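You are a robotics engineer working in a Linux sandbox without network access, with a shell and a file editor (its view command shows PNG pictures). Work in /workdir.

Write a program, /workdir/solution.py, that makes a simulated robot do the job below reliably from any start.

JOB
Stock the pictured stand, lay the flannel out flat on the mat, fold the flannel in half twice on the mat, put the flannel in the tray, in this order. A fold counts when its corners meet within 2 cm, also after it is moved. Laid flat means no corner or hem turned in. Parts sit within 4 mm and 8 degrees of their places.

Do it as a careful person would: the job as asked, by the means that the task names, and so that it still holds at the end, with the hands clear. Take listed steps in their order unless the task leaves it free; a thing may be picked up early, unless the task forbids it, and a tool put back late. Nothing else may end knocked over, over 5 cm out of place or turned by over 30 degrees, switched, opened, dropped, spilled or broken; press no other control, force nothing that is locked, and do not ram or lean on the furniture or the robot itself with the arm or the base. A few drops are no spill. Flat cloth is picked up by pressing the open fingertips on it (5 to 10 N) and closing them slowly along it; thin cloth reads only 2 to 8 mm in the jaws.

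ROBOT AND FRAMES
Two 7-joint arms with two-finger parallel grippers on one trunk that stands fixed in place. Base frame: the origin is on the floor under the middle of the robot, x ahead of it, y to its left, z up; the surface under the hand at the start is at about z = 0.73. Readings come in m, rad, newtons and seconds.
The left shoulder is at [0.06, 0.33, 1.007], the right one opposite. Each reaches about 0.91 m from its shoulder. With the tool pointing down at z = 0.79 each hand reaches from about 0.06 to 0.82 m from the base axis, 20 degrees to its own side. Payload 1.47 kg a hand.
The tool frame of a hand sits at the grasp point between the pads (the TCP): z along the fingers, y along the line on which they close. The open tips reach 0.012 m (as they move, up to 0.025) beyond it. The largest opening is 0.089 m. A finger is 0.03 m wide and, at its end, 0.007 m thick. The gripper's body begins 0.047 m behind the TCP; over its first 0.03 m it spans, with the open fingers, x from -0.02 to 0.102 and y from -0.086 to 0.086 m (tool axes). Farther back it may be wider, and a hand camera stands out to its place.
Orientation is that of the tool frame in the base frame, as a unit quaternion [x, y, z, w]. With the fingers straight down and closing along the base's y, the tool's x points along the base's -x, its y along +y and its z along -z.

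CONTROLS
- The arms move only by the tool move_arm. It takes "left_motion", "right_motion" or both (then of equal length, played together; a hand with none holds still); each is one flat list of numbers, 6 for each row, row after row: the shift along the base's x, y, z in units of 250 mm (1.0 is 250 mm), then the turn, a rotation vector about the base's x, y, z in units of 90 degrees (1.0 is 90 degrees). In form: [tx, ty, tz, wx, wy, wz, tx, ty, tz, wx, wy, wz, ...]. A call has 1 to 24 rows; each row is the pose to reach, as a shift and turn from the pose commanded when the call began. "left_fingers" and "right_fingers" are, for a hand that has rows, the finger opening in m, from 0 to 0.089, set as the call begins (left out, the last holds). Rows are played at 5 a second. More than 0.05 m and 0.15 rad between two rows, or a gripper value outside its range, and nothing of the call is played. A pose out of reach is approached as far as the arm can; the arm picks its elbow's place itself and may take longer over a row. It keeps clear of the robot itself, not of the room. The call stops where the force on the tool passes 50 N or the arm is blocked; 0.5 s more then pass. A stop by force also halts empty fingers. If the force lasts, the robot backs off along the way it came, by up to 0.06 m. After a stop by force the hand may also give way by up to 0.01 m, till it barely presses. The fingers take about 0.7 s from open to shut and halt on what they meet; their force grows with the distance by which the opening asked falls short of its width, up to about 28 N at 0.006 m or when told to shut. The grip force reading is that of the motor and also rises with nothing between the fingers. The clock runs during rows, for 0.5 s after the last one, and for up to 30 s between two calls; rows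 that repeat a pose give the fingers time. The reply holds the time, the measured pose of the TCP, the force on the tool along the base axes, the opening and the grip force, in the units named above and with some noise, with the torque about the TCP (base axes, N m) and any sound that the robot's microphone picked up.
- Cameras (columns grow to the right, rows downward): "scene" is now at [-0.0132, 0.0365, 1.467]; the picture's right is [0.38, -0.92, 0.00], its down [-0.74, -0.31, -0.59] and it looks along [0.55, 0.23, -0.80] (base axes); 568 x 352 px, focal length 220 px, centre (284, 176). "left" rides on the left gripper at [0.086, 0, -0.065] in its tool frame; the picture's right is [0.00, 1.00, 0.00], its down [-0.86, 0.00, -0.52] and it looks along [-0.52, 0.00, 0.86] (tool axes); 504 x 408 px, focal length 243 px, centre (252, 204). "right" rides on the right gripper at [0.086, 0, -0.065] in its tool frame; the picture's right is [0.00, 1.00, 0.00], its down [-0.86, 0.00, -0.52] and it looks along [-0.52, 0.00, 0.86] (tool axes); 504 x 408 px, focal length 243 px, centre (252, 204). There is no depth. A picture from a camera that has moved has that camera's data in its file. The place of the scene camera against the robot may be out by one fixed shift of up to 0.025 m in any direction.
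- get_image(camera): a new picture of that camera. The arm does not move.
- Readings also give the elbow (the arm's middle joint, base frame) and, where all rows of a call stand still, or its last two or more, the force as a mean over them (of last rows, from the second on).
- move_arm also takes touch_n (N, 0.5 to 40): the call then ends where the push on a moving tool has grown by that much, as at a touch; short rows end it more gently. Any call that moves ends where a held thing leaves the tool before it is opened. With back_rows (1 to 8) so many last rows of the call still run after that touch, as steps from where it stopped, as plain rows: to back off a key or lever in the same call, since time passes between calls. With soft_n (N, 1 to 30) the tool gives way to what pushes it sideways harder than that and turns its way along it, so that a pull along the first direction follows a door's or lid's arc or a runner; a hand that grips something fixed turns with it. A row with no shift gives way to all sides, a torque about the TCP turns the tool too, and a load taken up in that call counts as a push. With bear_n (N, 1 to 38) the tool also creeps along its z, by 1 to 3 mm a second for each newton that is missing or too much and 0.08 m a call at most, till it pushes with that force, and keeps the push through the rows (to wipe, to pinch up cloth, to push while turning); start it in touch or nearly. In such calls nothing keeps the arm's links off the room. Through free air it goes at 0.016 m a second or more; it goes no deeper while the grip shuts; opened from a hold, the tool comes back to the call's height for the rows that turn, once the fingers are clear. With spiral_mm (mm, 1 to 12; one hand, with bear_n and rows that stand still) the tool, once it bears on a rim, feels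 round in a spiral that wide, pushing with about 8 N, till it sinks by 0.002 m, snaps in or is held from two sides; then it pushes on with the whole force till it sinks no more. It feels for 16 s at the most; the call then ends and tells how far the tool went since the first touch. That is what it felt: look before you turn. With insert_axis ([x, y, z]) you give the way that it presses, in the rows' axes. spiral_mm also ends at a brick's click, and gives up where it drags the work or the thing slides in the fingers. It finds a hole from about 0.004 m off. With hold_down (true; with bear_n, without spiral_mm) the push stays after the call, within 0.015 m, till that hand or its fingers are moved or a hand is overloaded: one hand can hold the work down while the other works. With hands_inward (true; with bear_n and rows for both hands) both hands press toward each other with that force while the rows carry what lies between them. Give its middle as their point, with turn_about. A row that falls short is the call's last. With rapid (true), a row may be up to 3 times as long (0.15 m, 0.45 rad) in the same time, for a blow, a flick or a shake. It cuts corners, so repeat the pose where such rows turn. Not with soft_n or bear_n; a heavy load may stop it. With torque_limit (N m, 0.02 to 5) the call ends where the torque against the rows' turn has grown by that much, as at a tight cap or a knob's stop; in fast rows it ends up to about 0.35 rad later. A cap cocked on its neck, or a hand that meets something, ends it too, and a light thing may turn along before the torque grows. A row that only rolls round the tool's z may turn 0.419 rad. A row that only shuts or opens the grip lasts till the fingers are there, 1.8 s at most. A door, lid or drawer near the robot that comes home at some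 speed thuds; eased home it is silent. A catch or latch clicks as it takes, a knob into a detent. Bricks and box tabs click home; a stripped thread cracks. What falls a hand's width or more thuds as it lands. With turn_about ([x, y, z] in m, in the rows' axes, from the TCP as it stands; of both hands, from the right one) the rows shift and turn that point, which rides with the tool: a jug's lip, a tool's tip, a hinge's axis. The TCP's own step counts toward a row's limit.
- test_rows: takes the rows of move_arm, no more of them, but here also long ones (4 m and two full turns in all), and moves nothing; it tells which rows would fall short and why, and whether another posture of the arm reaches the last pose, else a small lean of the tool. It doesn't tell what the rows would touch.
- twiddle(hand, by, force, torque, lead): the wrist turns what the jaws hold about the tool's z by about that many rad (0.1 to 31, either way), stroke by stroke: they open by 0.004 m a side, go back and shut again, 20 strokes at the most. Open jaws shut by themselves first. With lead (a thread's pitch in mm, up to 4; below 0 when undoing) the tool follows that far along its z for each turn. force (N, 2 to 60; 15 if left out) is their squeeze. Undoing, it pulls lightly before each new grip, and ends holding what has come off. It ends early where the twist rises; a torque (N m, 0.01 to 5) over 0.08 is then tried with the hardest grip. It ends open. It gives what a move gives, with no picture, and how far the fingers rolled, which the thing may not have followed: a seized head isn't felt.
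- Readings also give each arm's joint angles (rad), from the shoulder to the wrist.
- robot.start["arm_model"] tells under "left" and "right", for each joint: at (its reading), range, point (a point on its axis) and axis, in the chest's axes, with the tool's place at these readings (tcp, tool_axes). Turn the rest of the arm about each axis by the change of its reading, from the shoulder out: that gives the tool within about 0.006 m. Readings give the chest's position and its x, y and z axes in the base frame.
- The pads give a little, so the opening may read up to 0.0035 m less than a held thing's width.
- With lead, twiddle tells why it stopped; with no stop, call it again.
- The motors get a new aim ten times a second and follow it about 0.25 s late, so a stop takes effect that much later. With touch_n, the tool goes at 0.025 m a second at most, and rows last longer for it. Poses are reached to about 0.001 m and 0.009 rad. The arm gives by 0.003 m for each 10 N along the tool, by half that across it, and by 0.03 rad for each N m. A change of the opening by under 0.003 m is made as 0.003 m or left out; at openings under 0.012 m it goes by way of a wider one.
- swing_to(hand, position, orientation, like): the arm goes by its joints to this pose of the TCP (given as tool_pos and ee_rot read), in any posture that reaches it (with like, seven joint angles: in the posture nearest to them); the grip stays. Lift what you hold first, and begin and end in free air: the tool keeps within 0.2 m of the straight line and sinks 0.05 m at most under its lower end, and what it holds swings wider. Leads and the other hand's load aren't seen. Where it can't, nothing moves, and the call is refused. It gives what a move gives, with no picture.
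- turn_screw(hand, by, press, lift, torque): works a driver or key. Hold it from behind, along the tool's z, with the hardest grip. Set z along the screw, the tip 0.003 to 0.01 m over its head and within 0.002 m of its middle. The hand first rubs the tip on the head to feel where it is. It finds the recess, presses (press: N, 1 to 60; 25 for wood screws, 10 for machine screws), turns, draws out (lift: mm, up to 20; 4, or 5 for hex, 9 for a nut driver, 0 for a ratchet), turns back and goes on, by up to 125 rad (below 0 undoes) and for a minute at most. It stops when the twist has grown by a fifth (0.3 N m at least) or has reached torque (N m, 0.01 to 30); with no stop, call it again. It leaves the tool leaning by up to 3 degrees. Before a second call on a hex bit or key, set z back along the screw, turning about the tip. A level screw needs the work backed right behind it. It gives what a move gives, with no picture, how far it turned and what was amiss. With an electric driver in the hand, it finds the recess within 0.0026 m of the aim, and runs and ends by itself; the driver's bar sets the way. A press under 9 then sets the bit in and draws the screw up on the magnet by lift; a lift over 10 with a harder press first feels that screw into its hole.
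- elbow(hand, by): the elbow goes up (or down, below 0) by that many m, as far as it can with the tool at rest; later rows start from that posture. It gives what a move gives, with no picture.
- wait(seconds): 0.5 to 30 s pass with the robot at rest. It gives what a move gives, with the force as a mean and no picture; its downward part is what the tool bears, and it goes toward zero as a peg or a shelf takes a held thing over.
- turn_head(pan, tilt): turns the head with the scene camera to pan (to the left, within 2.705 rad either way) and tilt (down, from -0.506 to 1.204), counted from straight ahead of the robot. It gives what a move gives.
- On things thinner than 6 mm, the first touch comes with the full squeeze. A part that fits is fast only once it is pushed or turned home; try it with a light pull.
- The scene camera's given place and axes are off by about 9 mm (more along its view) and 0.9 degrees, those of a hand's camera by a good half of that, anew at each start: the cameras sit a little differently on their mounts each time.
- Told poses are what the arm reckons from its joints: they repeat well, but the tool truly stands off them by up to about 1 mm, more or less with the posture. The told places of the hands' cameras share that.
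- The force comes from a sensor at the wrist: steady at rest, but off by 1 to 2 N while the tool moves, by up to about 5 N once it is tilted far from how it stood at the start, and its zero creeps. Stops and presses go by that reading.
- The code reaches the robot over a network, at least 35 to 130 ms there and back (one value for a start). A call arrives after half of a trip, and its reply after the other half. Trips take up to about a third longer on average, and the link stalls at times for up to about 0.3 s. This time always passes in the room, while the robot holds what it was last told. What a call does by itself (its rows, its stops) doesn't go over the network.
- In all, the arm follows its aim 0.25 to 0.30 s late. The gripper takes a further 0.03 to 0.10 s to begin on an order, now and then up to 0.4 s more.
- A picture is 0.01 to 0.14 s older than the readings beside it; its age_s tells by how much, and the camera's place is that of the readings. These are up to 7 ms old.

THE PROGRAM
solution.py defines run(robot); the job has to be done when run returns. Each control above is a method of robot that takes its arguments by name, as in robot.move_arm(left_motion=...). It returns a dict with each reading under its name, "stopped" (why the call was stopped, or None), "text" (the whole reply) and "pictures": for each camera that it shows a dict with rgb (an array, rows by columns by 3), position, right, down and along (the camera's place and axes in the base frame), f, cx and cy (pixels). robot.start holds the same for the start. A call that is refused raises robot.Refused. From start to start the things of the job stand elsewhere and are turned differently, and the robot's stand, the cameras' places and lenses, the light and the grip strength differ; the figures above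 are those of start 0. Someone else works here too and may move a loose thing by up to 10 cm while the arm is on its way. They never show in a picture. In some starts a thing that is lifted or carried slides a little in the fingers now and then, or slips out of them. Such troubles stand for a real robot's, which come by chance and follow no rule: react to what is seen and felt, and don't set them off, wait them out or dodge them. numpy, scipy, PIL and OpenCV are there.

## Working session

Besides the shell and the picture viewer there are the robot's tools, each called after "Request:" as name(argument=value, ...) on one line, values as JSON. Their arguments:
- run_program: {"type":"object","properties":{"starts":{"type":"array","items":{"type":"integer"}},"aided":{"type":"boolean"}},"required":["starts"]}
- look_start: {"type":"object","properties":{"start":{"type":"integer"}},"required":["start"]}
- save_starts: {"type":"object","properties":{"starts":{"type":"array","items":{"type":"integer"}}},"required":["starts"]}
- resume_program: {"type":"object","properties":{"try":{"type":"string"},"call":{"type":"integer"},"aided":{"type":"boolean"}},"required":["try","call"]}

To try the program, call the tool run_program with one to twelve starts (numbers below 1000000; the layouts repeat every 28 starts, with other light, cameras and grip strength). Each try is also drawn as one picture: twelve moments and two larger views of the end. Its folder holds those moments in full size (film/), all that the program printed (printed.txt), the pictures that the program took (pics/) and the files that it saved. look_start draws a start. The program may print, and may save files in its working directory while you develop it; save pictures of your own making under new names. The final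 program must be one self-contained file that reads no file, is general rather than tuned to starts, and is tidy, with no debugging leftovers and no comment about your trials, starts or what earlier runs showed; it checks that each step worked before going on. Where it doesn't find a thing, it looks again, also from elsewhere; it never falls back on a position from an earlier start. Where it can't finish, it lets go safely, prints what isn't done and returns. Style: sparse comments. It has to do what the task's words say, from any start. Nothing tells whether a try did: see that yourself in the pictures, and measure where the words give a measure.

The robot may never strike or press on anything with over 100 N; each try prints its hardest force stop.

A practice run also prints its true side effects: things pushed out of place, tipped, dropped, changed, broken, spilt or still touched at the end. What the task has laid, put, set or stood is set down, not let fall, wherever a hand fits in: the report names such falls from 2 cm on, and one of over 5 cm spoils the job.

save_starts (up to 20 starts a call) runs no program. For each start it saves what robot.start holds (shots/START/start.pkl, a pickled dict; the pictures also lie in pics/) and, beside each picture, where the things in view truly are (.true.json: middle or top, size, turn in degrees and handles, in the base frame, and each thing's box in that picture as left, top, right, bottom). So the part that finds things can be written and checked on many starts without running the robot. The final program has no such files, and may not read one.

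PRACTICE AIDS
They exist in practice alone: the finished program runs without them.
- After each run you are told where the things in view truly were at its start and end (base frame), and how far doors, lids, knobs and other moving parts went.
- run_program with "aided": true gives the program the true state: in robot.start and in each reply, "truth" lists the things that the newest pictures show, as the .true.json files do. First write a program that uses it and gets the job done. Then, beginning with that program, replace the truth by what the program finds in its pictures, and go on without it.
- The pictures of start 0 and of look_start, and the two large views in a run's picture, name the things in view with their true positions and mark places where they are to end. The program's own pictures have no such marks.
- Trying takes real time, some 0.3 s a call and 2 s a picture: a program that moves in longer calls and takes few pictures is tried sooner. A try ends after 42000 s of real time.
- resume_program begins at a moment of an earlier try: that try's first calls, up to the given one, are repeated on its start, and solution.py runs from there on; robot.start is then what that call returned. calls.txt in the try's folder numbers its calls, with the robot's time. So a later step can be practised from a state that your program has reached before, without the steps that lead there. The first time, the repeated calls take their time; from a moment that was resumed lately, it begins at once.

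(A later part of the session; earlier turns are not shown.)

```bash
cd /workdir; cat src/40_outline.py src/45_room.py src/90_main.py
```

```text
# ---------------------------------------------------------------- seeing the flannel

Tip = namedtuple("Tip", "p index angle ways")


def purple(view):
    """Above 0 where a pixel has the flannel's colour, or the pinkish white to which glare bleaches it."""
    _, red, green = view.tones.transpose(2, 0, 1)
    glare = view.smooth[..., ::2].min(2)
    pale = (glare > 245) & (glare > view.smooth[..., 1] + 4)
    bleached = pale | ndimage.binary_dilation(ndimage.binary_opening(pale, iterations=2), iterations=12, mask=glare > 245)
    return np.where(bleached, 0.2, np.minimum(red - green - 0.4, 3 * np.minimum(-green - 0.1, red + 0.03)))


def crossing(first, second):
    """Where the lines through two runs of points cross."""
    normals = [np.linalg.svd(points - points.mean(0))[2][1] for points in (first, second)]
    return np.linalg.lstsq(normals, [normal @ points.mean(0) for normal, points in zip(normals, (first, second))], rcond=None)[0]


class Outline:
    """The flannel's outline on the table as one picture shows it, counter-clockwise."""
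    STEP = 0.002

    def __init__(self, view, middle, size, height):
        self.view, self.plan = view, Plan(middle, size, 0.0012, TABLE + height)
        image, seen = self.plan.draw(view, purple(view))
        labels = ndimage.label(ndimage.binary_opening((image > 0) & seen, iterations=1))[0]
        sizes = np.bincount(labels.ravel(), minlength=2)[1:]
        self.mask = ndimage.binary_fill_holes(labels == np.argmax(sizes) + 1)
        self.area, self.tips = self.mask.sum() * self.plan.cell ** 2, []
        self.found = self.whole = self.area > 0.0008
        if self.found:
            self.trace(cv2.distanceTransform(np.pad(seen[1:-1, 1:-1], 1).astype(np.uint8), cv2.DIST_L2, 3) * self.plan.cell)

    def trace(self, margin):
        pixels = max(cv2.findContours(self.mask.astype(np.uint8), cv2.RETR_EXTERNAL, cv2.CHAIN_APPROX_NONE)[0], key=len)[:, 0]
        points = ndimage.gaussian_filter1d(self.plan.place(pixels), 1.0, axis=0, mode="wrap")
        points = points if cv2.contourArea(points.astype(np.float32), True) > 0 else points[::-1]
        run = vec(0, np.cumsum(norm(np.roll(points, -1, 0) - points)))
        self.points = np.column_stack([np.interp(np.arange(0, run[-1], self.STEP), run, vec(column, column[0])) for column in points.T])
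        self.inside = self.plan.places[self.mask][::7]
        self.middle = self.inside.mean(0)
        open_view = sample(margin, self.plan.pixel(self.points)[None])[0] > 0.005
        self.whole, self.seen = open_view.all(), open_view
        ahead, behind = (np.roll(self.points, -k, 0) - self.points for k in (14, -14))
        angles = (angle_of(behind.T) - angle_of(ahead.T)) % (2 * PI)
        sharpest = (angles == ndimage.minimum_filter1d(angles, 15, mode="wrap")) & ndimage.minimum_filter1d(open_view, 15, mode="wrap")
        self.tips = [self.tip_at(index, angles[index]) for index in np.flatnonzero(sharpest & (angles < 2.5))]

    def tip_at(self, index, angle):
        legs = {side: self.points[(index + side * np.arange(3, 18)) % len(self.points)] for side in (1, -1)}
        p, sharp = self.points[index], crossing(*legs.values())
        p = sharp if norm(sharp - p) < 0.005 else p
        return Tip(p, index, angle, {side: unit(leg[6:].mean(0) - p) for side, leg in legs.items()})

    def covers(self, place):
        return sample(self.mask.astype(np.uint8), self.plan.pixel(place)[None, None])[0, 0] > 0

    @cached_property
    def box(self):
        """The corners of the smallest rectangle round the outline: near left, near right, far right, far left."""
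        corners = cv2.boxPoints(cv2.minAreaRect(self.points.astype(np.float32))).astype(float)
        corners = corners[np.argsort(angle_of((corners - self.middle).T))]
        return np.roll(corners, -np.argmax([unit(corners[k] - corners[(k + 1) % 4]) @ heading(1.4) for k in range(4)]), 0)

    @cached_property
    def corners(self):
        return np.array([self.tip_at(np.argmin(norm(self.points - corner)), PI / 2).p for corner in self.box])

    @property
    def size(self):
        """The width and the length of that rectangle, as the robot faces it."""
        return norm(self.box[1:3] - self.box[:2])

    def unevenness(self):
        """By how much the outline falls short of the flat flannel's, in m."""
        sides, diagonals = norm(np.roll(self.corners, -1, 0) - self.corners), norm(self.corners[:2] - self.corners[2:])
        return max(SIDE - sides.min(), 1.414 * SIDE - diagonals.mean(), SIDE - self.area / SIDE)

    def beside(self, side, shares):
        """The points of the outline at these shares of the way along a side: 0 near, 1 right, 2 far, 3 left."""
        start, end = self.box[side % 4], self.box[(side + 1) % 4]
        return self.points[[np.argmin(norm(self.points - start - share * (end - start))) for share in shares]]

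    @cached_property
    def frame(self):
        """Where the lines of the four sides cross."""
        sides = [self.beside(side, np.linspace(0.1, 0.9, 25)) for side in range(4)]
        return np.array([crossing(sides[k - 1], sides[k]) for k in range(4)])

    def shear(self):
        """By how much the right side is ahead of the left one, either way."""
        return np.ptp(norm(self.frame[:2] - self.frame[2:])) / 1.414

    def bluntness(self):
        """How much is missing of each corner."""
        return np.array([((corner - self.points) @ unit(corner - self.middle)).min() for corner in self.frame])

    def midline(self, side):
        """The points of a side and of the opposite one that lie halfway between the other two."""
        shares = np.linspace(0.08, 0.24, 9)
        inner = np.array([(self.beside(side + 1, run) + self.beside(side + 3, 1 - run)).mean(0) / 2 for run in (shares, 1 - shares)])
        way = unit(inner[1] - inner[0])
        return np.array([inner[0] + way * ((self.beside(side + k, (0.45, 0.5, 0.55)).mean(0) - inner[0]) @ way) for k in (0, 2)])

    def crease_ends(self):
        """The ends of the near side, left and right; stray corners further back do not shift them."""
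        near, shares = self.beside(0, np.linspace(0.1, 0.9, 25)), np.linspace(0.1, 0.35, 12)
        along = np.linalg.svd(near - near.mean(0))[2][0]
        return np.array([near.mean(0) + along * ((side.mean(0) - near.mean(0)) @ along) for side in (self.beside(3, 1 - shares), self.beside(1, shares))])

    def curl(self, corner, view):
        """About how high a corner stands: by that much it seems to stick out in a low view from over the cloth."""
        low = Outline(view, corner, 0.34, self.plan.z - TABLE)
        points = low.points[low.seen] if low.found else np.zeros((0, 2))
        beyond = np.array([-cv2.pointPolygonTest(self.points.astype(np.float32), tuple(point), True) for point in points])
        tip, hems = beyond[norm(points - corner) < 0.035], beyond[np.abs(norm(points - corner) - 0.09) < 0.03]
        return tip.max() - np.median(hems) if len(tip) and len(hems) else 0.0

    def stagger(self, view):
        """How far a packet's bottom corner falls short of the others; a low view from the right shows it as a step in the side."""
        along, cell = unit(self.frame[2] - self.frame[1]), 0.0005
        offsets = cell * grid(np.arange(-100, 40), np.arange(-50, 50)).reshape(-1, 100, 2)
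        places = np.insert(self.frame[2] + offsets @ [along, left_of(along)], 2, TABLE + 0.001, 2)
        cloth = ndimage.binary_opening(sample(purple(view), view.project(places)) > 0, np.ones((3, 2)))
        side = cell * cloth.argmax(1)[:np.argmin(cloth[:, :85].any(1))]
        slopes = np.flatnonzero(side[8:] - side[:-8] > 0.0022)
        if len(slopes) == 0:
            return 0.0
        step = slopes[0] + np.argmax(np.diff(side[slopes[0]:slopes[0] + 14]))
        return np.hypot(cell * (len(side) - step), 0.7 * (np.median(side[-10:-4]) - side[max(0, step - 3)]))

    def is_folded(self, width, length, leeway):
        """Whether it is a rectangle of this size; layers that do not meet make it larger and leave its corners empty."""
        excess = self.size - [width, length] - 0.002
        return bool((np.abs(excess) < 0.0095 + leeway).all() and self.area > (0.955 - 4 * leeway) * self.size.prod())

    def outermost(self, place, way):
        """The point of the outline near a place that sticks out most along a way."""
        offsets = self.points - place
        return self.points[np.argmax(offsets @ way - 8 * norm(offsets) ** 2)]

    def unmoved(self, views):
        """Whether new pictures show each side of the outline where it was."""
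        ahead = np.roll(self.points, -4, 0) - np.roll(self.points, 4, 0)
        inward = 0.008 * left_of(ahead.T).T / norm(ahead)[:, None]
        seen, agrees = np.zeros((2, len(ahead)), bool)
        for view in views:
            inner, outer = (view.project(np.insert(self.points + side * inward, 2, self.plan.z, 1)) for side in (1, -1))
            shown = view.shows(inner) & view.shows(outer)
            seen |= shown
            agrees |= shown & (sample(purple(view), inner[None])[0] > 0) & (sample(purple(view), outer[None])[0] < 0)
        sides = [seen & (inward @ unit(a - b) > 0.006) for a, b in zip(self.box, np.roll(self.box, 1, 0))]
        dbg("unmoved", [(side.sum(), agrees[side].sum()) for side in sides])
        return all(agrees[side].mean() > 0.4 for side in sides if side.sum() > 20)

    def tip_near(self, place, into):
        """The nearest tip from which the cloth lies the way into; None if there is none."""
        tips = [tip for tip in self.tips if norm(tip.p - place) < 0.03 and tip.angle < 2.2 and unit(tip.ways[1] + tip.ways[-1]) @ unit(into) > 0.6]
        return min(tips, key=lambda tip: norm(tip.p - place)).p if tips else None

    def hems(self):
        """Pairs of tips that may be the two ends of a hem, the likeliest first, each with a cost."""
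        found, count, spread = [], len(self.points), rises(self.area / SIDE ** 2, 0.35, 0.7)
        for a, b in itertools.permutations(self.tips, 2):
            length = norm(b.p - a.p)
            if (b.index - a.index) % count < 0.55 * count and 0.1 < length < SIDE + 0.02:
                outside = np.mean((self.inside - a.p) @ left_of(unit(b.p - a.p)) < -0.004)
                blunt = sum(2 * rises(tip.angle, 1.7, 2.5) + 0.8 * abs(tip.angle - 0.6 - spread) for tip in (a, b))
                found.append((blunt + 14 * outside + abs(SIDE - length) * (4 + 14 * spread) + 25 * max(0, 0.16 - length), a, b))
        return sorted(found, key=lambda hem: hem[0])


# ---------------------------------------------------------------- making room on the mat

def footprint(thing):
    return thing.point(grid(np.linspace(-1, 1, 9), np.linspace(-1, 1, 9), [0]) * thing.shape.size / 2)


def shifted(thing, shift, turn):
    return Thing(thing.shape, thing.p + vec(shift, 0), turned(turn) * thing.rot)


def tray_heading(tray):
    """The one of the tray's two ways along which the wrists can lay the flannel in."""
    return wrap(tray.yaw, -0.25, PI / 2)


class Clearer:
    """Slides the tray and the leaflet off the mat, by less than would put them out of place."""
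    MOST_SHIFT = 0.042

    def __init__(self, bench):
        self.bench, self.rig = bench, bench.rig

    def find_tray(self):
        bench, place = self.bench, self.bench[TRAY].p
        for attempt in range(4):
            views = [bench.view_of("right", place, 0.33 + 0.03 * attempt, yaw - attempt, 0.15) for yaw in (-1.6, -0.5)[:1 + (attempt > 0)]]
            tray = find_level(TRAY, views, place, np.arange(0, PI / 2, 0.04))
            dbg("tray", tray.score, against_truth(tray))
            if tray.score > 0.4 and norm(tray.p - place) < 0.04:
                return bench.note(tray)
            place = tray.p if tray.score > 0.3 else place
        return bench[TRAY]

    def check_leaflet(self, goal):
        bench, front = self.bench, goal.point([-0.12, 0, 0])[:2]
        bench.park("right")
        leaflet = find_leaflet([bench.view_of("left", front + [0, y], 0.34, -PI / 2, 0.1) for y in (-0.08, 0.08)], goal)
        dbg("leaflet", leaflet.score, against_truth(leaflet), leaflet.p, leaflet.yaw, "goal", goal.p, goal.yaw)
        if leaflet.score > 0.2:
            bench.note(leaflet)

    def tray_goal(self, tray):
        """Where the tray is least in the way and well turned; None if it is good enough where it is."""
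        def cost(place):
            hull = footprint(place)
            crowding = max(0, self.bench[MAT].inset(hull).max()) + max(0, 0.01 - self.bench[LEAFLET].distance(hull).min())
            return crowding + 0.2 * max(0, abs(tray_heading(place) + 0.25) - 0.4)

        goals = [(shifted(tray, (0, -shift), turn), 0.1 * shift + 0.01 * abs(turn))
                 for shift, turn in grid(np.linspace(0, self.MOST_SHIFT, 5), np.linspace(-0.4, 0.4, 17))]
        goal = min(goals, key=lambda option: cost(option[0]) + option[1])[0]
        return goal if cost(goal) < cost(tray) - 0.012 else None

    def slide_tray(self, tray, goal):
        """Takes the tray by its rim and slides it."""
        rig, bench, options = self.rig, self.bench, []
        for side, flip in grid(np.arange(4) * PI / 2, (-PI / 2, PI / 2)):
            rim = vec(heading(side) * (TRAY.size[0] / 2 - 0.003), -0.001)
            yaw = wrap(tray.yaw + side + flip, azimuth("right", tray.point(rim)) - PI)
            poses = [Pose.by_point(place.point(rim), yaw + wrap(place.yaw - tray.yaw)) for place in (tray, goal)]
            if all(within_reach("right", pose) and bench.hand_room(pose, 0.04, 0, skip=[TRAY]) > 0 for pose in poses):
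                options.append((heading(tray.yaw + side) @ [0.3, 1] + 0.1 * abs(yaw - rig.aim["right"].yaw), poses))
        if not options:
            return
        start, end = min(options, key=lambda option: option[0])[1]
        if not bench.travel("right", start.moved(0.04 * UP), fingers=0.035):
            return
        seen = fit(tray, [rig.look("right")], (6, 4, 3, 2), LEVEL)
        dbg("tray again", seen.score, seen.p - tray.p, "goal", goal.p - tray.p, goal.yaw - tray.yaw)
        if seen.score > 0.3 and norm(seen.p - tray.p) < 0.008 and rig.go("right", start, step=0.005, rest=1, touch_n=6):
            rig.stay("right", 2, fingers=0.014)
            rig.stay("right", 2, fingers=0)
            dbg("tray grip", rig.gap("right"), rig.force("right"))
            if rig.gap("right") > 0.001:
                rig.go("right", end, step=0.004, rest=2, touch_n=15)
            dbg("tray slid", rig.gap("right"), rig.force("right"), rig.pose("right").p - end.p)
            rig.stay("right", 3, fingers=0.03)
        rig.go("right", rig.pose("right").moved(0.05 * UP), step=0.02, rest=1)

    def pusher(self, hand, start, end):
        """Poses before and after a push on the leaflet's front in which only the fingertips touch it."""
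        bench, way = self.bench, heading(self.bench[LEAFLET].yaw)
        body = hand_points(0.0, 0.0)[hand_points(0.0, 0.0)[:, 2] < -0.03]
        for lean, turn in sorted(grid((0.2, 0.35, 0.5), np.arange(-1.6, 1.7, 0.4)), key=lambda pair: pair[0] + 0.2 * abs(pair[1])):
            yaw = wrap(angle_of(way) + turn, azimuth(hand, start) - PI)
            tips = vec(way, 0) * (0.015 * abs(np.cos(turn)) + 0.007 * abs(np.sin(turn)))
            before, touching, after = (Pose.by_point(place - tips, yaw, lean * way) for place in (start - vec(0.02 * way, 0), start, end))
            if within_reach(hand, before) and within_reach(hand, after) and bench.room(touching.point(body)) > 0:
                return before, after
        return None

    def push_leaflet(self):
        """Pushes the leaflet back with the fingertips of both hands, low on its front; the end that juts out is pushed further."""
        rig, bench, leaflet = self.rig, self.bench, self.bench[LEAFLET]
        if bench[MAT].inset(footprint(leaflet)).max() < 0.003:
            return
        for lever in (0.18, 0.155, 0.13):
            turn = np.clip(-leaflet.yaw, -0.75 * lever, 0.75 * lever)
            goal = shifted(leaflet, 0.04 * heading(leaflet.yaw + turn / 2), turn)
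            sides = (lever, -0.13) if turn < 0 else (0.13, -lever)
            pushes = {hand: self.pusher(hand, leaflet.point([-0.0855, side, -0.1025]), goal.point([-0.08, side, -0.1025]))
                      for hand, side in zip(HANDS, sides)}
            if all(pushes.values()):
                break
        dbg("pushes", [push and (push[0].p, push[0].yaw, push[0].lean) for push in pushes.values()])
        if all(pushes.values()) and all(bench.travel(hand, pushes[hand][0], fingers=0) for hand in HANDS):
            rig.move({hand: [pushes[hand][1]] for hand in HANDS}, step=0.004, rest=1, touch_n=18)
            dbg("pushed", rig.now["stopped"], rig.force("left"), rig.force("right"))
            rig.move({hand: [rig.aim[hand].moved([-0.03, 0, 0.08])] for hand in HANDS}, step=0.02)
            self.check_leaflet(goal)

    def run(self):
        self.bench.park("left")
        for _ in range(2):
            tray = self.find_tray()
            goal = self.tray_goal(tray)
            if goal is None:
                break
            self.slide_tray(tray, goal)
            after = self.find_tray()
            if norm(after.p - tray.p) > 0.004 or abs(wrap(after.yaw - tray.yaw, 0, PI / 2)) > 0.05:
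                break
        self.push_leaflet()


# ---------------------------------------------------------------- the job

def run(robot):
    bench = Bench(Rig(robot))
    try:
        bench.survey()
    except Exception as trouble:
        print(f"Neither the stand nor the flannel is done: {trouble}.")
        return
    for worker, undone in ((Stocker(bench), "The stand is not fully stocked"), (Folder(bench), "The flannel is not folded and in the tray")):
        try:
            worker.run()
        except Exception as trouble:
            print(f"{undone}: {trouble}.")
            dbg(__import__("traceback").format_exc()[-900:])
            bench.bumps = 0
            with contextlib.suppress(Trouble, robot.Refused):
                worker.let_go()
    with contextlib.suppress(Trouble, robot.Refused):
        for hand in HANDS:
            bench.park(hand)
```

```bash
cd /workdir; cat src/10_core.py
```

```text
"""Stocks the polishing stand, then spreads the flannel, folds it twice and lays it in the tray."""
import contextlib
import copy
import itertools
from collections import namedtuple
from functools import cached_property, lru_cache

import cv2
import numpy as np
from scipy import ndimage
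from scipy.optimize import least_squares
from scipy.spatial import cKDTree
from scipy.spatial.transform import Rotation as Rot

PI = np.pi
UP = np.array([0.0, 0.0, 1.0])
TABLE = 0.73
BOARD_TOP = TABLE + 0.01
TRAY_FLOOR = TABLE + 0.004
SIDE = 0.335
OPEN = 0.089
HANDS = ("left", "right")
SHOULDER = {"left": np.array([0.06, 0.33, 1.007]), "right": np.array([0.06, -0.33, 1.007])}
CAMERA_MOUNT = np.array([0.086, 0.0, -0.065])
CAMERA_AXES = np.array([[0, 1, 0], [-0.855, 0, -0.519], [-0.519, 0, 0.855]]).T
POINTING_DOWN = Rot.from_quat([0, 1, 0, 0])


class Trouble(Exception):
    """A step could not be done."""


def vec(*parts):
    return np.hstack(parts).astype(float)


def norm(v):
    return np.linalg.norm(v, axis=-1)


def unit(v):
    return np.asarray(v, float) / max(np.linalg.norm(v), 1e-9)


def heading(angle):
    return np.array([np.cos(angle), np.sin(angle)])


def angle_of(v):
    return np.arctan2(v[1], v[0])


def left_of(v):
    return np.array([-v[1], v[0]])


def wrap(angle, about=0.0, period=2 * PI):
    return (angle - about + period / 2) % period - period / 2 + about


def turned(yaw):
    return Rot.from_rotvec(yaw * UP)


def rises(values, low, high):
    return np.clip((values - low) / (high - low), 0, 1)


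def grid(*axes):
    return np.array(list(itertools.product(*axes)), float)


# ---------------------------------------------------------------- the hands

def tip_reach(gap):
    """How far the fingertips stand beyond the TCP; they swing on an arc."""
    return float(np.interp(gap, [0, 0.02, 0.035, 0.05, 0.07, OPEN], [0.0255, 0.0257, 0.025, 0.0235, 0.019, 0.012]))


def finger_points(gap, side, reach):
    return np.vstack([grid((-0.015, 0, 0.015), side * (gap / 2 + vec(0, 0.007 + 0.45 * back)), [reach - back])
                      for back in np.linspace(0, reach + 0.047, 7)])


@lru_cache(maxsize=None)
def hand_points(gap, shut_to):
    """Points all over a hand whose fingers close from one opening to another."""
    body = grid(np.linspace(-0.02, 0.02, 3), np.linspace(-0.086, 0.086, 9), (-0.047, -0.077))
    camera = grid(np.linspace(0.04, 0.102, 4), np.linspace(-0.03, 0.03, 4), (-0.047, -0.09))
    wrist = np.array([vec((0.052 if z < 0.2 else 0.06) * heading(a), -z) for a in np.arange(12) * PI / 6 for z in np.arange(0.09, 0.42, 0.04)])
    return np.vstack([body, camera, wrist] + [finger_points(gap, side, tip_reach(shut_to)) for side in (-1, 1)])


class Pose:
    """A tool pose: place, yaw (not wrapped) and lean (the level way in which the fingers point, in rad)."""

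    def __init__(self, p, yaw, lean=(0.0, 0.0)):
        self.p, self.yaw, self.lean = np.array(p, float), float(yaw), np.array(lean, float)

    @staticmethod
    def of(p, rot, near_yaw):
        z = rot.apply(UP)
        lean = unit(z[:2]) * np.arctan2(norm(z[:2]), -z[2])
        x = (Pose.tilt(lean).inv() * rot).apply([1, 0, 0])
        return Pose(p, wrap(angle_of(-x), near_yaw), lean)

    @staticmethod
    def tilt(lean):
        return Rot.from_rotvec([lean[1], -lean[0], 0.0])

    @staticmethod
    def by_point(place, yaw, lean=(0.0, 0.0), point=(0.0, 0.0, 0.0255)):
        """The pose that brings a point of the tool (the shut fingertips, if none is named) to a place."""
        pose = Pose(place, yaw, lean)
        return pose.moved(-pose.rot.apply(point))

    @cached_property
    def rot(self):
        return Pose.tilt(self.lean) * turned(self.yaw) * POINTING_DOWN

    def point(self, local):
        return self.p + self.rot.apply(local)

    def moved(self, shift):
        return Pose(self.p + shift, self.yaw, self.lean)

    def at_height(self, z):
        return Pose(vec(self.p[:2], z), self.yaw, self.lean)

    def backed(self, distance):
        return Pose(self.point(-distance * UP), self.yaw, self.lean)

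    def toward(self, other, share):
        return Pose(self.p + share * (other.p - self.p), self.yaw + share * (other.yaw - self.yaw),
                    self.lean + share * (other.lean - self.lean))


def azimuth(hand, p):
    return angle_of(np.asarray(p)[:2] - SHOULDER[hand][:2])


def wrist_slack(hand, pose):
    """How far the last joint is from its end stop, in rad; the stop is where the camera faces the shoulder."""
    turn = pose.yaw - azimuth(hand, pose.point([0, 0, -0.25]))
    return min(-0.09 - turn, turn + 6.19)


def reach_slack(hand, pose):
    """How much farther the arm could stretch, in m."""
    axis = pose.rot.apply(UP)
    flange = pose.p - 0.247 * axis - SHOULDER[hand]
    across = flange - axis * (flange @ axis)
    return 0.64 - norm(flange - 0.076 * unit(across))


def within_reach(hand, pose):
    return wrist_slack(hand, pose) > 0.3 and reach_slack(hand, pose) > 0.005


def other_hand(hand):
    return HANDS[hand == "left"]


def apart(first, second):
    """The room between the two hands at these poses."""
    a, b = (pose.point(hand_points(0.05, 0)) for pose in (first, second))
    return cKDTree(a).query(b)[0].min()


def viewpoint(target, height, yaw, slant=0.0):
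    """The pose whose camera is height above the target and sees it clear of the fingers, slant off the plumb line."""
    ahead = heading(yaw)
    eye = vec(np.asarray(target)[:2] - ahead * height * np.tan(slant), TABLE + height)
    return Pose.by_point(eye, yaw, ahead * (slant - 0.3), CAMERA_MOUNT)


class Rig:
    """The robot, with the poses last commanded and the corrections of the hand cameras' mounts."""

    def __init__(self, robot):
        self.robot, self.now, self.sounds = robot, robot.start, ""
        self.aim = {hand: self.pose(hand) for hand in HANDS}
        self.mount = {hand: np.zeros(6) for hand in HANDS}

    def pose(self, hand):
        p, wrist = np.array(self.now[hand + "_tool_pos"]), self.now[hand + "_joint angles"][6]
        near_yaw = azimuth(hand, p) - PI + (wrist if hand == "left" else -wrist)
        return Pose.of(p, Rot.from_quat(self.now[hand + "_ee_rot"]), near_yaw)

    def force(self, hand):
        return np.array(self.now.get(hand + "_mean force", self.now[hand + "_wrist_force"]))

    def gap(self, hand):
        return self.now[hand + "_finger_gap"]

    def bumped(self):
        return "leant on" in self.now["text"] or "was blocked" in self.now["text"]

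    def rows(self, hand, poses):
        start = self.aim[hand]
        back = start.rot.inv()
        return [float(x) for q in poses for x in vec((q.p - start.p) / 0.25, (q.rot * back).as_rotvec() / (PI / 2))]

    def play(self, tracks, fingers=None, **options):
        """Plays a pose a row for each hand. Returns whether all rows ran to their end."""
        count = len(next(iter(tracks.values())))
        for first in range(0, count, 24):
            part = {hand: track[first:first + 24] for hand, track in tracks.items()}
            call = {hand + "_motion": self.rows(hand, poses) for hand, poses in part.items()}
            if fingers is not None and first == 0:
                call.update({hand + "_fingers": float(np.clip(fingers, 0, OPEN)) for hand in part})
            self.now = self.robot.move_arm(**call, **options)
            self.sounds += "".join(text for text in self.now["text"].splitlines() if text.startswith("heard"))
            whole = not self.now["stopped"] and "out of reach" not in self.now["text"]
            for hand, poses in part.items():
                rested = len(poses) > 1 and poses[-1] is poses[-2] and norm(self.force(hand)) < 2.5
                self.aim[hand] = poses[-1] if whole and not options and not rested else self.pose(hand)
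            if not whole:
                return False
        return True

    def tracks(self, routes, step, rest):
        """Cuts routes (waypoints for each hand, None to stay) into rows of at most step metres."""
        tracks = {hand: [self.aim[hand]] for hand in routes}
        for goals in zip(*routes.values()):
            legs = [(track[-1], goal or track[-1]) for track, goal in zip(tracks.values(), goals)]
            size = max(max(norm(b.p - a.p) / step, np.hypot(b.yaw - a.yaw, norm(b.lean - a.lean)) / 0.13) for a, b in legs)
            count = max(1, int(np.ceil(size)))
            for track, (a, b) in zip(tracks.values(), legs):
                track += [a.toward(b, (k + 1) / count) for k in range(count)]
        return {hand: track[1:] + track[-1:] * rest for hand, track in tracks.items()}

    def move(self, routes, step=0.04, fingers=None, rest=0, **options):
        return self.play(self.tracks(routes, step, rest), fingers, **options)

    def go(self, hand, *route, **options):
        return self.move({hand: route}, **options)

    def stay(self, hands, rows=1, fingers=None, **options):
        hands = [hands] if isinstance(hands, str) else hands
        return self.play({hand: [self.aim[hand]] * rows for hand in hands}, fingers, **options)

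    def settle(self, hand, pose, step=0.02):
        """Goes to a pose and works off what the arm misses it by."""
        for _ in range(3):
            if not self.go(hand, pose, step=step, rest=2):
                return False
            there = self.pose(hand)
            if norm(there.p - pose.p) < 0.0004 and (there.rot * pose.rot.inv()).magnitude() < 0.005:
                break
        return True

    def can_play(self, routes):
        """Asks the robot whether the arms could follow these routes."""
        tracks = self.tracks(routes, 0.2, 0)
        count = len(next(iter(tracks.values())))
        picks = np.unique(np.linspace(0, count - 1, min(count, 24)).round().astype(int))
        reply = self.robot.test_rows(**{hand + "_motion": self.rows(hand, [track[k] for k in picks])
                                        for hand, track in tracks.items()})
        return "every row is in reach" in reply["text"]

    def swing(self, hand, pose):
        """Goes to a pose in free air by the joints, ending with the elbow up."""
        sign, bearing = (-1 if hand == "left" else 1), azimuth(hand, pose.p)
        like = [sign * bearing, 0.0, 0.0, 1.8, 0.0, 1.3, -sign * (pose.yaw - bearing + PI)]
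        try:
            self.now = self.robot.swing_to(hand=hand, position=pose.p.tolist(), orientation=pose.rot.as_quat().tolist(),
                                           like=[float(angle) for angle in like])
        except self.robot.Refused:
            return False
        self.aim[hand] = pose
        return self.stay(hand, 2)

    def move_elbow(self, hand, by):
        with contextlib.suppress(self.robot.Refused):
            self.now = self.robot.elbow(hand=hand, by=by)
        dbg("elbow", hand, self.now[hand + "_elbow"], self.now[hand + "_joint angles"])

    def raise_elbow(self, hand):
        """Gets an elbow that has sunk toward the other arm out of its way."""
        aside = left_of(heading(azimuth(hand, self.aim[hand].p))) @ (self.now[hand + "_elbow"] - SHOULDER[hand])[:2]
        if aside * np.sign(SHOULDER[hand][1]) < -0.05:
            self.move_elbow(hand, 0.1)

    def look(self, hand):
        picture = self.robot.get_image(camera=hand)["pictures"][hand]
        return View(picture, self.mount[hand], self.gap(hand))
```

```bash
cd /workdir; sed -n 258,400p src/50_cloth.py
```

```text
    def drag(self, hand, stop, way):
        """Draws held cloth along the table, or well above the tray's rim where that is near."""
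        start = stop._replace(place=self.tips(hand)[:2], yaw=self.rig.aim[hand].yaw)
        stops = [end._replace(height=0.06) for end in (start, stop)] if self.near_tray([start.place, stop.place]) else [stop]
        return self.carry({hand: stops}, way, 0.018, rest=1)

    def release(self, way, sweep=0.0):
        """Opens the hands and lifts them; with a sweep, the rear fingers first stroke the pinched hem flat."""
        rig, hands = self.rig, sorted(self.holding)
        ends = {hand: Stop(self.tips(hand)[:2], self.tips(hand)[2] - TABLE, rig.aim[hand].yaw) for hand in hands}
        middle = np.mean([end.place for end in ends.values()], 0)
        rig.stay(hands, 2, fingers=0.028)
        self.holding = {}
        strokes = [([(0.005, 0), (0.5 * sweep, -0.004), (sweep, -0.004)], 0.006)] if sweep else []
        for path, step in strokes + [([(sweep + 0.004, 0.012), (sweep + 0.012, 0.05)], 0.014)]:
            self.carry({hand: [Stop(end.place + way * ahead + 0.16 * min(ahead, sweep) * unit(end.place - middle), end.height + up, end.yaw)
                               for ahead, up in path] for hand, end in ends.items()}, way, step, rest=1)

    def let_go(self):
        """Sets down whatever cloth the hands still hold; what hangs from them is trailed over the mat toward the robot."""
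        self.holds()
        for hand in set(HANDS) - set(self.holding):
            if self.holding:
                self.rig.go(hand, self.rig.aim[hand].moved(0.03 * UP), fingers=0.03)
                self.bench.park(hand)
        if self.holding:
            pinches, mat, tips = dict(self.holding), self.bench[MAT].p, {hand: self.tips(hand) for hand in self.holding}
            middle = np.mean(list(tips.values()), 0)
            way, up = -unit(sum(pinch.inward for pinch in pinches.values())), middle[2] - TABLE
            end, path = vec(max(middle[0], mat[0] - 0.2), middle[1]), []
            if up > 0.08:
                way, end = vec(-1, 0), vec(mat[0] - 0.13, np.clip(middle[1], mat[1] - 0.05, mat[1] + 0.03))
                path.append((min(up, 0.3) - 0.02, up))
            places = {hand: tip[:2] + end - middle[:2] for hand, tip in tips.items()}
            cramped = self.near_tray(list(places.values()))
            path.append((0, 0.028 if cramped else self.bench.support(end) - TABLE + 0.012))
            self.carry({hand: [Stop(place - short * way, height, self.rig.aim[hand].yaw) for short, height in path]
                        for hand, place in places.items()}, way, 0.025, rest=1)
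            self.holding = pinches
            self.release(way, 0 if cramped else min(pinch.bite.sweep for pinch in pinches.values()) / 2)


class Folder(Hands):
    """Spreads the flannel, folds it twice and lays it in the tray."""
    HANDY = vec(0.38, 0.16)
    MOST_STEPS = 60

    def __init__(self, bench):
        super().__init__(bench)
        self.place, self.laid_edge, self.open_sides = bench[MAT].p[:2], [], []
        self.passes, self.repeats, self.doubts, self.stalls = 0, 0, 0, 0
        self.doubled, self.snagged, self.curled = False, False, []

    def look(self, height=0.42, top=HEM.top):
        """The outline from above; where it is cut off or missing, the hand looks again from elsewhere."""
        bench, place, found = self.bench, self.place, []
        hand = "left" if place[1] > 0.03 else "right"
        bench.park(other_hand(hand))
        bench.unwind(hand)
        for attempt, shift in enumerate([(0, 0), (0, 0), (0.05, -0.15), (-0.1, 0.15), (0.1, 0.1), (-0.1, -0.1)]):
            view = bench.view_of(hand, place, height + 0.02 * min(attempt, 3), -PI / 2, 0.12)
            outline = Outline(view, place, 0.9, bench.support(place) - TABLE + top)
            found += [outline] * bool(outline.found)
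            if outline.whole and (norm(outline.middle - place) < 0.07 or attempt > 0):
                break
            place, height = outline.middle if outline.found else bench[MAT].p[:2] + shift, 0.42
            if outline.found and not outline.whole:
                place = place + 0.025 * (attempt + 1) * unit(outline.points[~outline.seen].mean(0) - place)
        if not found:
            raise Trouble("the flannel was not found")
        outline = found[-1] if found[-1].whole else max(found, key=lambda outline: outline.area)
        self.place = outline.middle
        dbg("outline %.3f uneven %.1f" % (outline.area / SIDE ** 2, 1000 * outline.unevenness()), outline.size, cloth_truth(), "fill %.3f" % (outline.area / outline.size.prod()), outline.whole)
        return outline

    def spot(self, toward, length, width, run_up):
        """A handy place on the mat for a rectangle that is laid along a heading, clear of other things and with room for the run-up."""
        bench, options = self.bench, []
        rim = np.array([vec(place * [length, width] / 2, 0.008) for place in grid(*[np.linspace(-1, 1, 11)] * 2) if np.abs(place).max() > 0.99])
        touchdown = grid([-length / 2 - run_up], np.linspace(-width, width, 11) / 2, [0])
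        leeway = MAT.size[:2] / 2 - turned(toward).apply(rim).max(0)[:2]
        for x, y, turn in grid(np.linspace(-leeway[0], leeway[0], 17), np.linspace(-leeway[1], leeway[1], 23), (-0.1, -0.05, 0, 0.05, 0.1)):
            middle = bench[MAT].p + [x, y, 0]
            points, line = (turned(toward + turn).apply(part) + middle for part in (rim, touchdown))
            rooms = vec(bench[MAT].inset(points).min() + 0.006, -bench[TRAY].inset(points).max() - 0.02, 0.003 - bench[BOARD].inset(points).max(),
                        bench[STAND].distance(points).min(), bench[LEAFLET].distance(points).min() - 0.04)
            short = max(0, bench[TRAY].inset(line).max() + 0.005, bench[LEAFLET].inset(line).max() + 0.005)
            reach = {hand: norm((points - SHOULDER[hand])[:, :2]) for hand in HANDS}
            far_right = np.argmax(points @ [1, -1, 0])
            stretch = rises(reach["right"][far_right], 0.685, 0.703) * (length == SIDE) + rises(-reach["left"].min(), -0.255, -0.225) * (width < SIDE)
            handiness = 2 * np.abs(middle[:2] - self.HANDY).sum() + 0.5 * (abs(turn) + stretch) + 10 * max(0, middle[1] - 0.3)
            options.append((np.exp(-rooms / 0.012).sum() + handiness + 6 * short, Spot(middle[:2], heading(toward + turn), max(0.03, run_up - short))))
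        return min(options, key=lambda option: option[0])[1]

    # ---- laying it out flat

    def pinches(self, hand, tip, side):
        """Ways of pinching a tip: a flat one across the hem that leaves it on that side, a rolled one across its point.
        Of doubled cloth only the top layer is taken, so that it falls open."""
        rolled = 1 - rises(tip.angle, 0.9, 1.3)
        for (twist, inset), flip in itertools.product(((0, 0), (0.4, 0), (-0.4, 0), (0.8, 0), (1.2, 0), (0, 0.009), (0, 0.022)), (0, PI)):
            along = heading(angle_of(tip.ways[side]) + side * (rolled * tip.angle / 2 + twist))
            flat = Pinch.across(hand, tip.p, along, side * left_of(along), HEM, flip, inset)
            share = max(rolled, rises(twist, 0.2, 0.8))
            offset = (1 - share) * flat.offset + share * 0.022 * unit(tip.ways[1] + tip.ways[-1])
            cost = 0.1 * (flip != 0) + 1.2 * abs(twist) + 45 * inset
            pinch = flat._replace(offset=offset, cost=cost).with_bite(drift=HEM.drift * (share < 0.5))
            yield pinch._replace(offset=pinch.held - tip.p, bite=TOP_LAYER) if self.doubled and rolled < 0.25 else pinch

    @staticmethod
    def laying(pair, spot, span):
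        """The stops that trail the hanging flannel onto the mat, from its far side toward the robot."""
        facing, length = angle_of(-spot.way), HEM.hang
        turn = wrap(facing + PI / 2 - angle_of(pair["left"].mark - pair["right"].mark))
        path = [(length - 0.07, length + 0.04)] + trailing(length, spot.run_up)
        middle = spot.middle + left_of(spot.way) * (pair["left"].inset - pair["right"].inset) / 2
        return {hand: [Stop(abreast(middle - (short + SIDE / 2 - length) * spot.way, facing, span)[hand], up,
                            wrap(facing + PI / 2, pinch.yaw + turn, PI)) for short, up in path] for hand, pinch in pair.items()}

    def lifting(self, pair, spot, span):
        """The stops that lift the held hem from where the hands are and turn it across the spot."""
        tips, stops = {hand: self.tips(hand)[:2] for hand in HANDS}, {hand: [] for hand in HANDS}
        across, middle = tips["left"] - tips["right"], (tips["left"] + tips["right"]) / 2
        top = {hand: laying[0] for hand, laying in self.laying(pair, spot, span).items()}
        goal, turn = (top["left"].place + top["right"].place) / 2, wrap(angle_of(spot.way) - PI / 2 - angle_of(across))
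        for share, rise in ((0, 0.2), (0.15, 0.45), (0.4, 0.7), (0.7, 0.9), (1, 1)):
            places = abreast(middle + share * (goal - middle), angle_of(-spot.way) - (1 - share) * turn, span + (1 - rise) * (norm(across) - span))
            for hand in HANDS:
                stops[hand].append(Stop(places[hand], top[hand].height * rise, pair[hand].yaw + share * (top[hand].yaw - pair[hand].yaw)))
        return stops

    def choose(self, outline, spot):
        """The best pinches at the two ends of a hem, in the order in which to make them; None if no hem can be taken."""
        def stops_of(pair):
            return {hand: stops[2::4] for hand, stops in self.laying(pair, spot, SIDE - 2 * HEM.overlap).items()}

        def joins(ends, *tips):
            return all(any(norm(tip.p - end) < 0.075 for end in ends) for tip in tips)

        def unfolds(a, b):
            return any(side @ left_of(unit(a.p - b.p)) > 0.75 for side in self.open_sides[:1])

        # Taking the edge just laid again only helps a flannel that is nearly open and was held cleanly. An open one gains by
```

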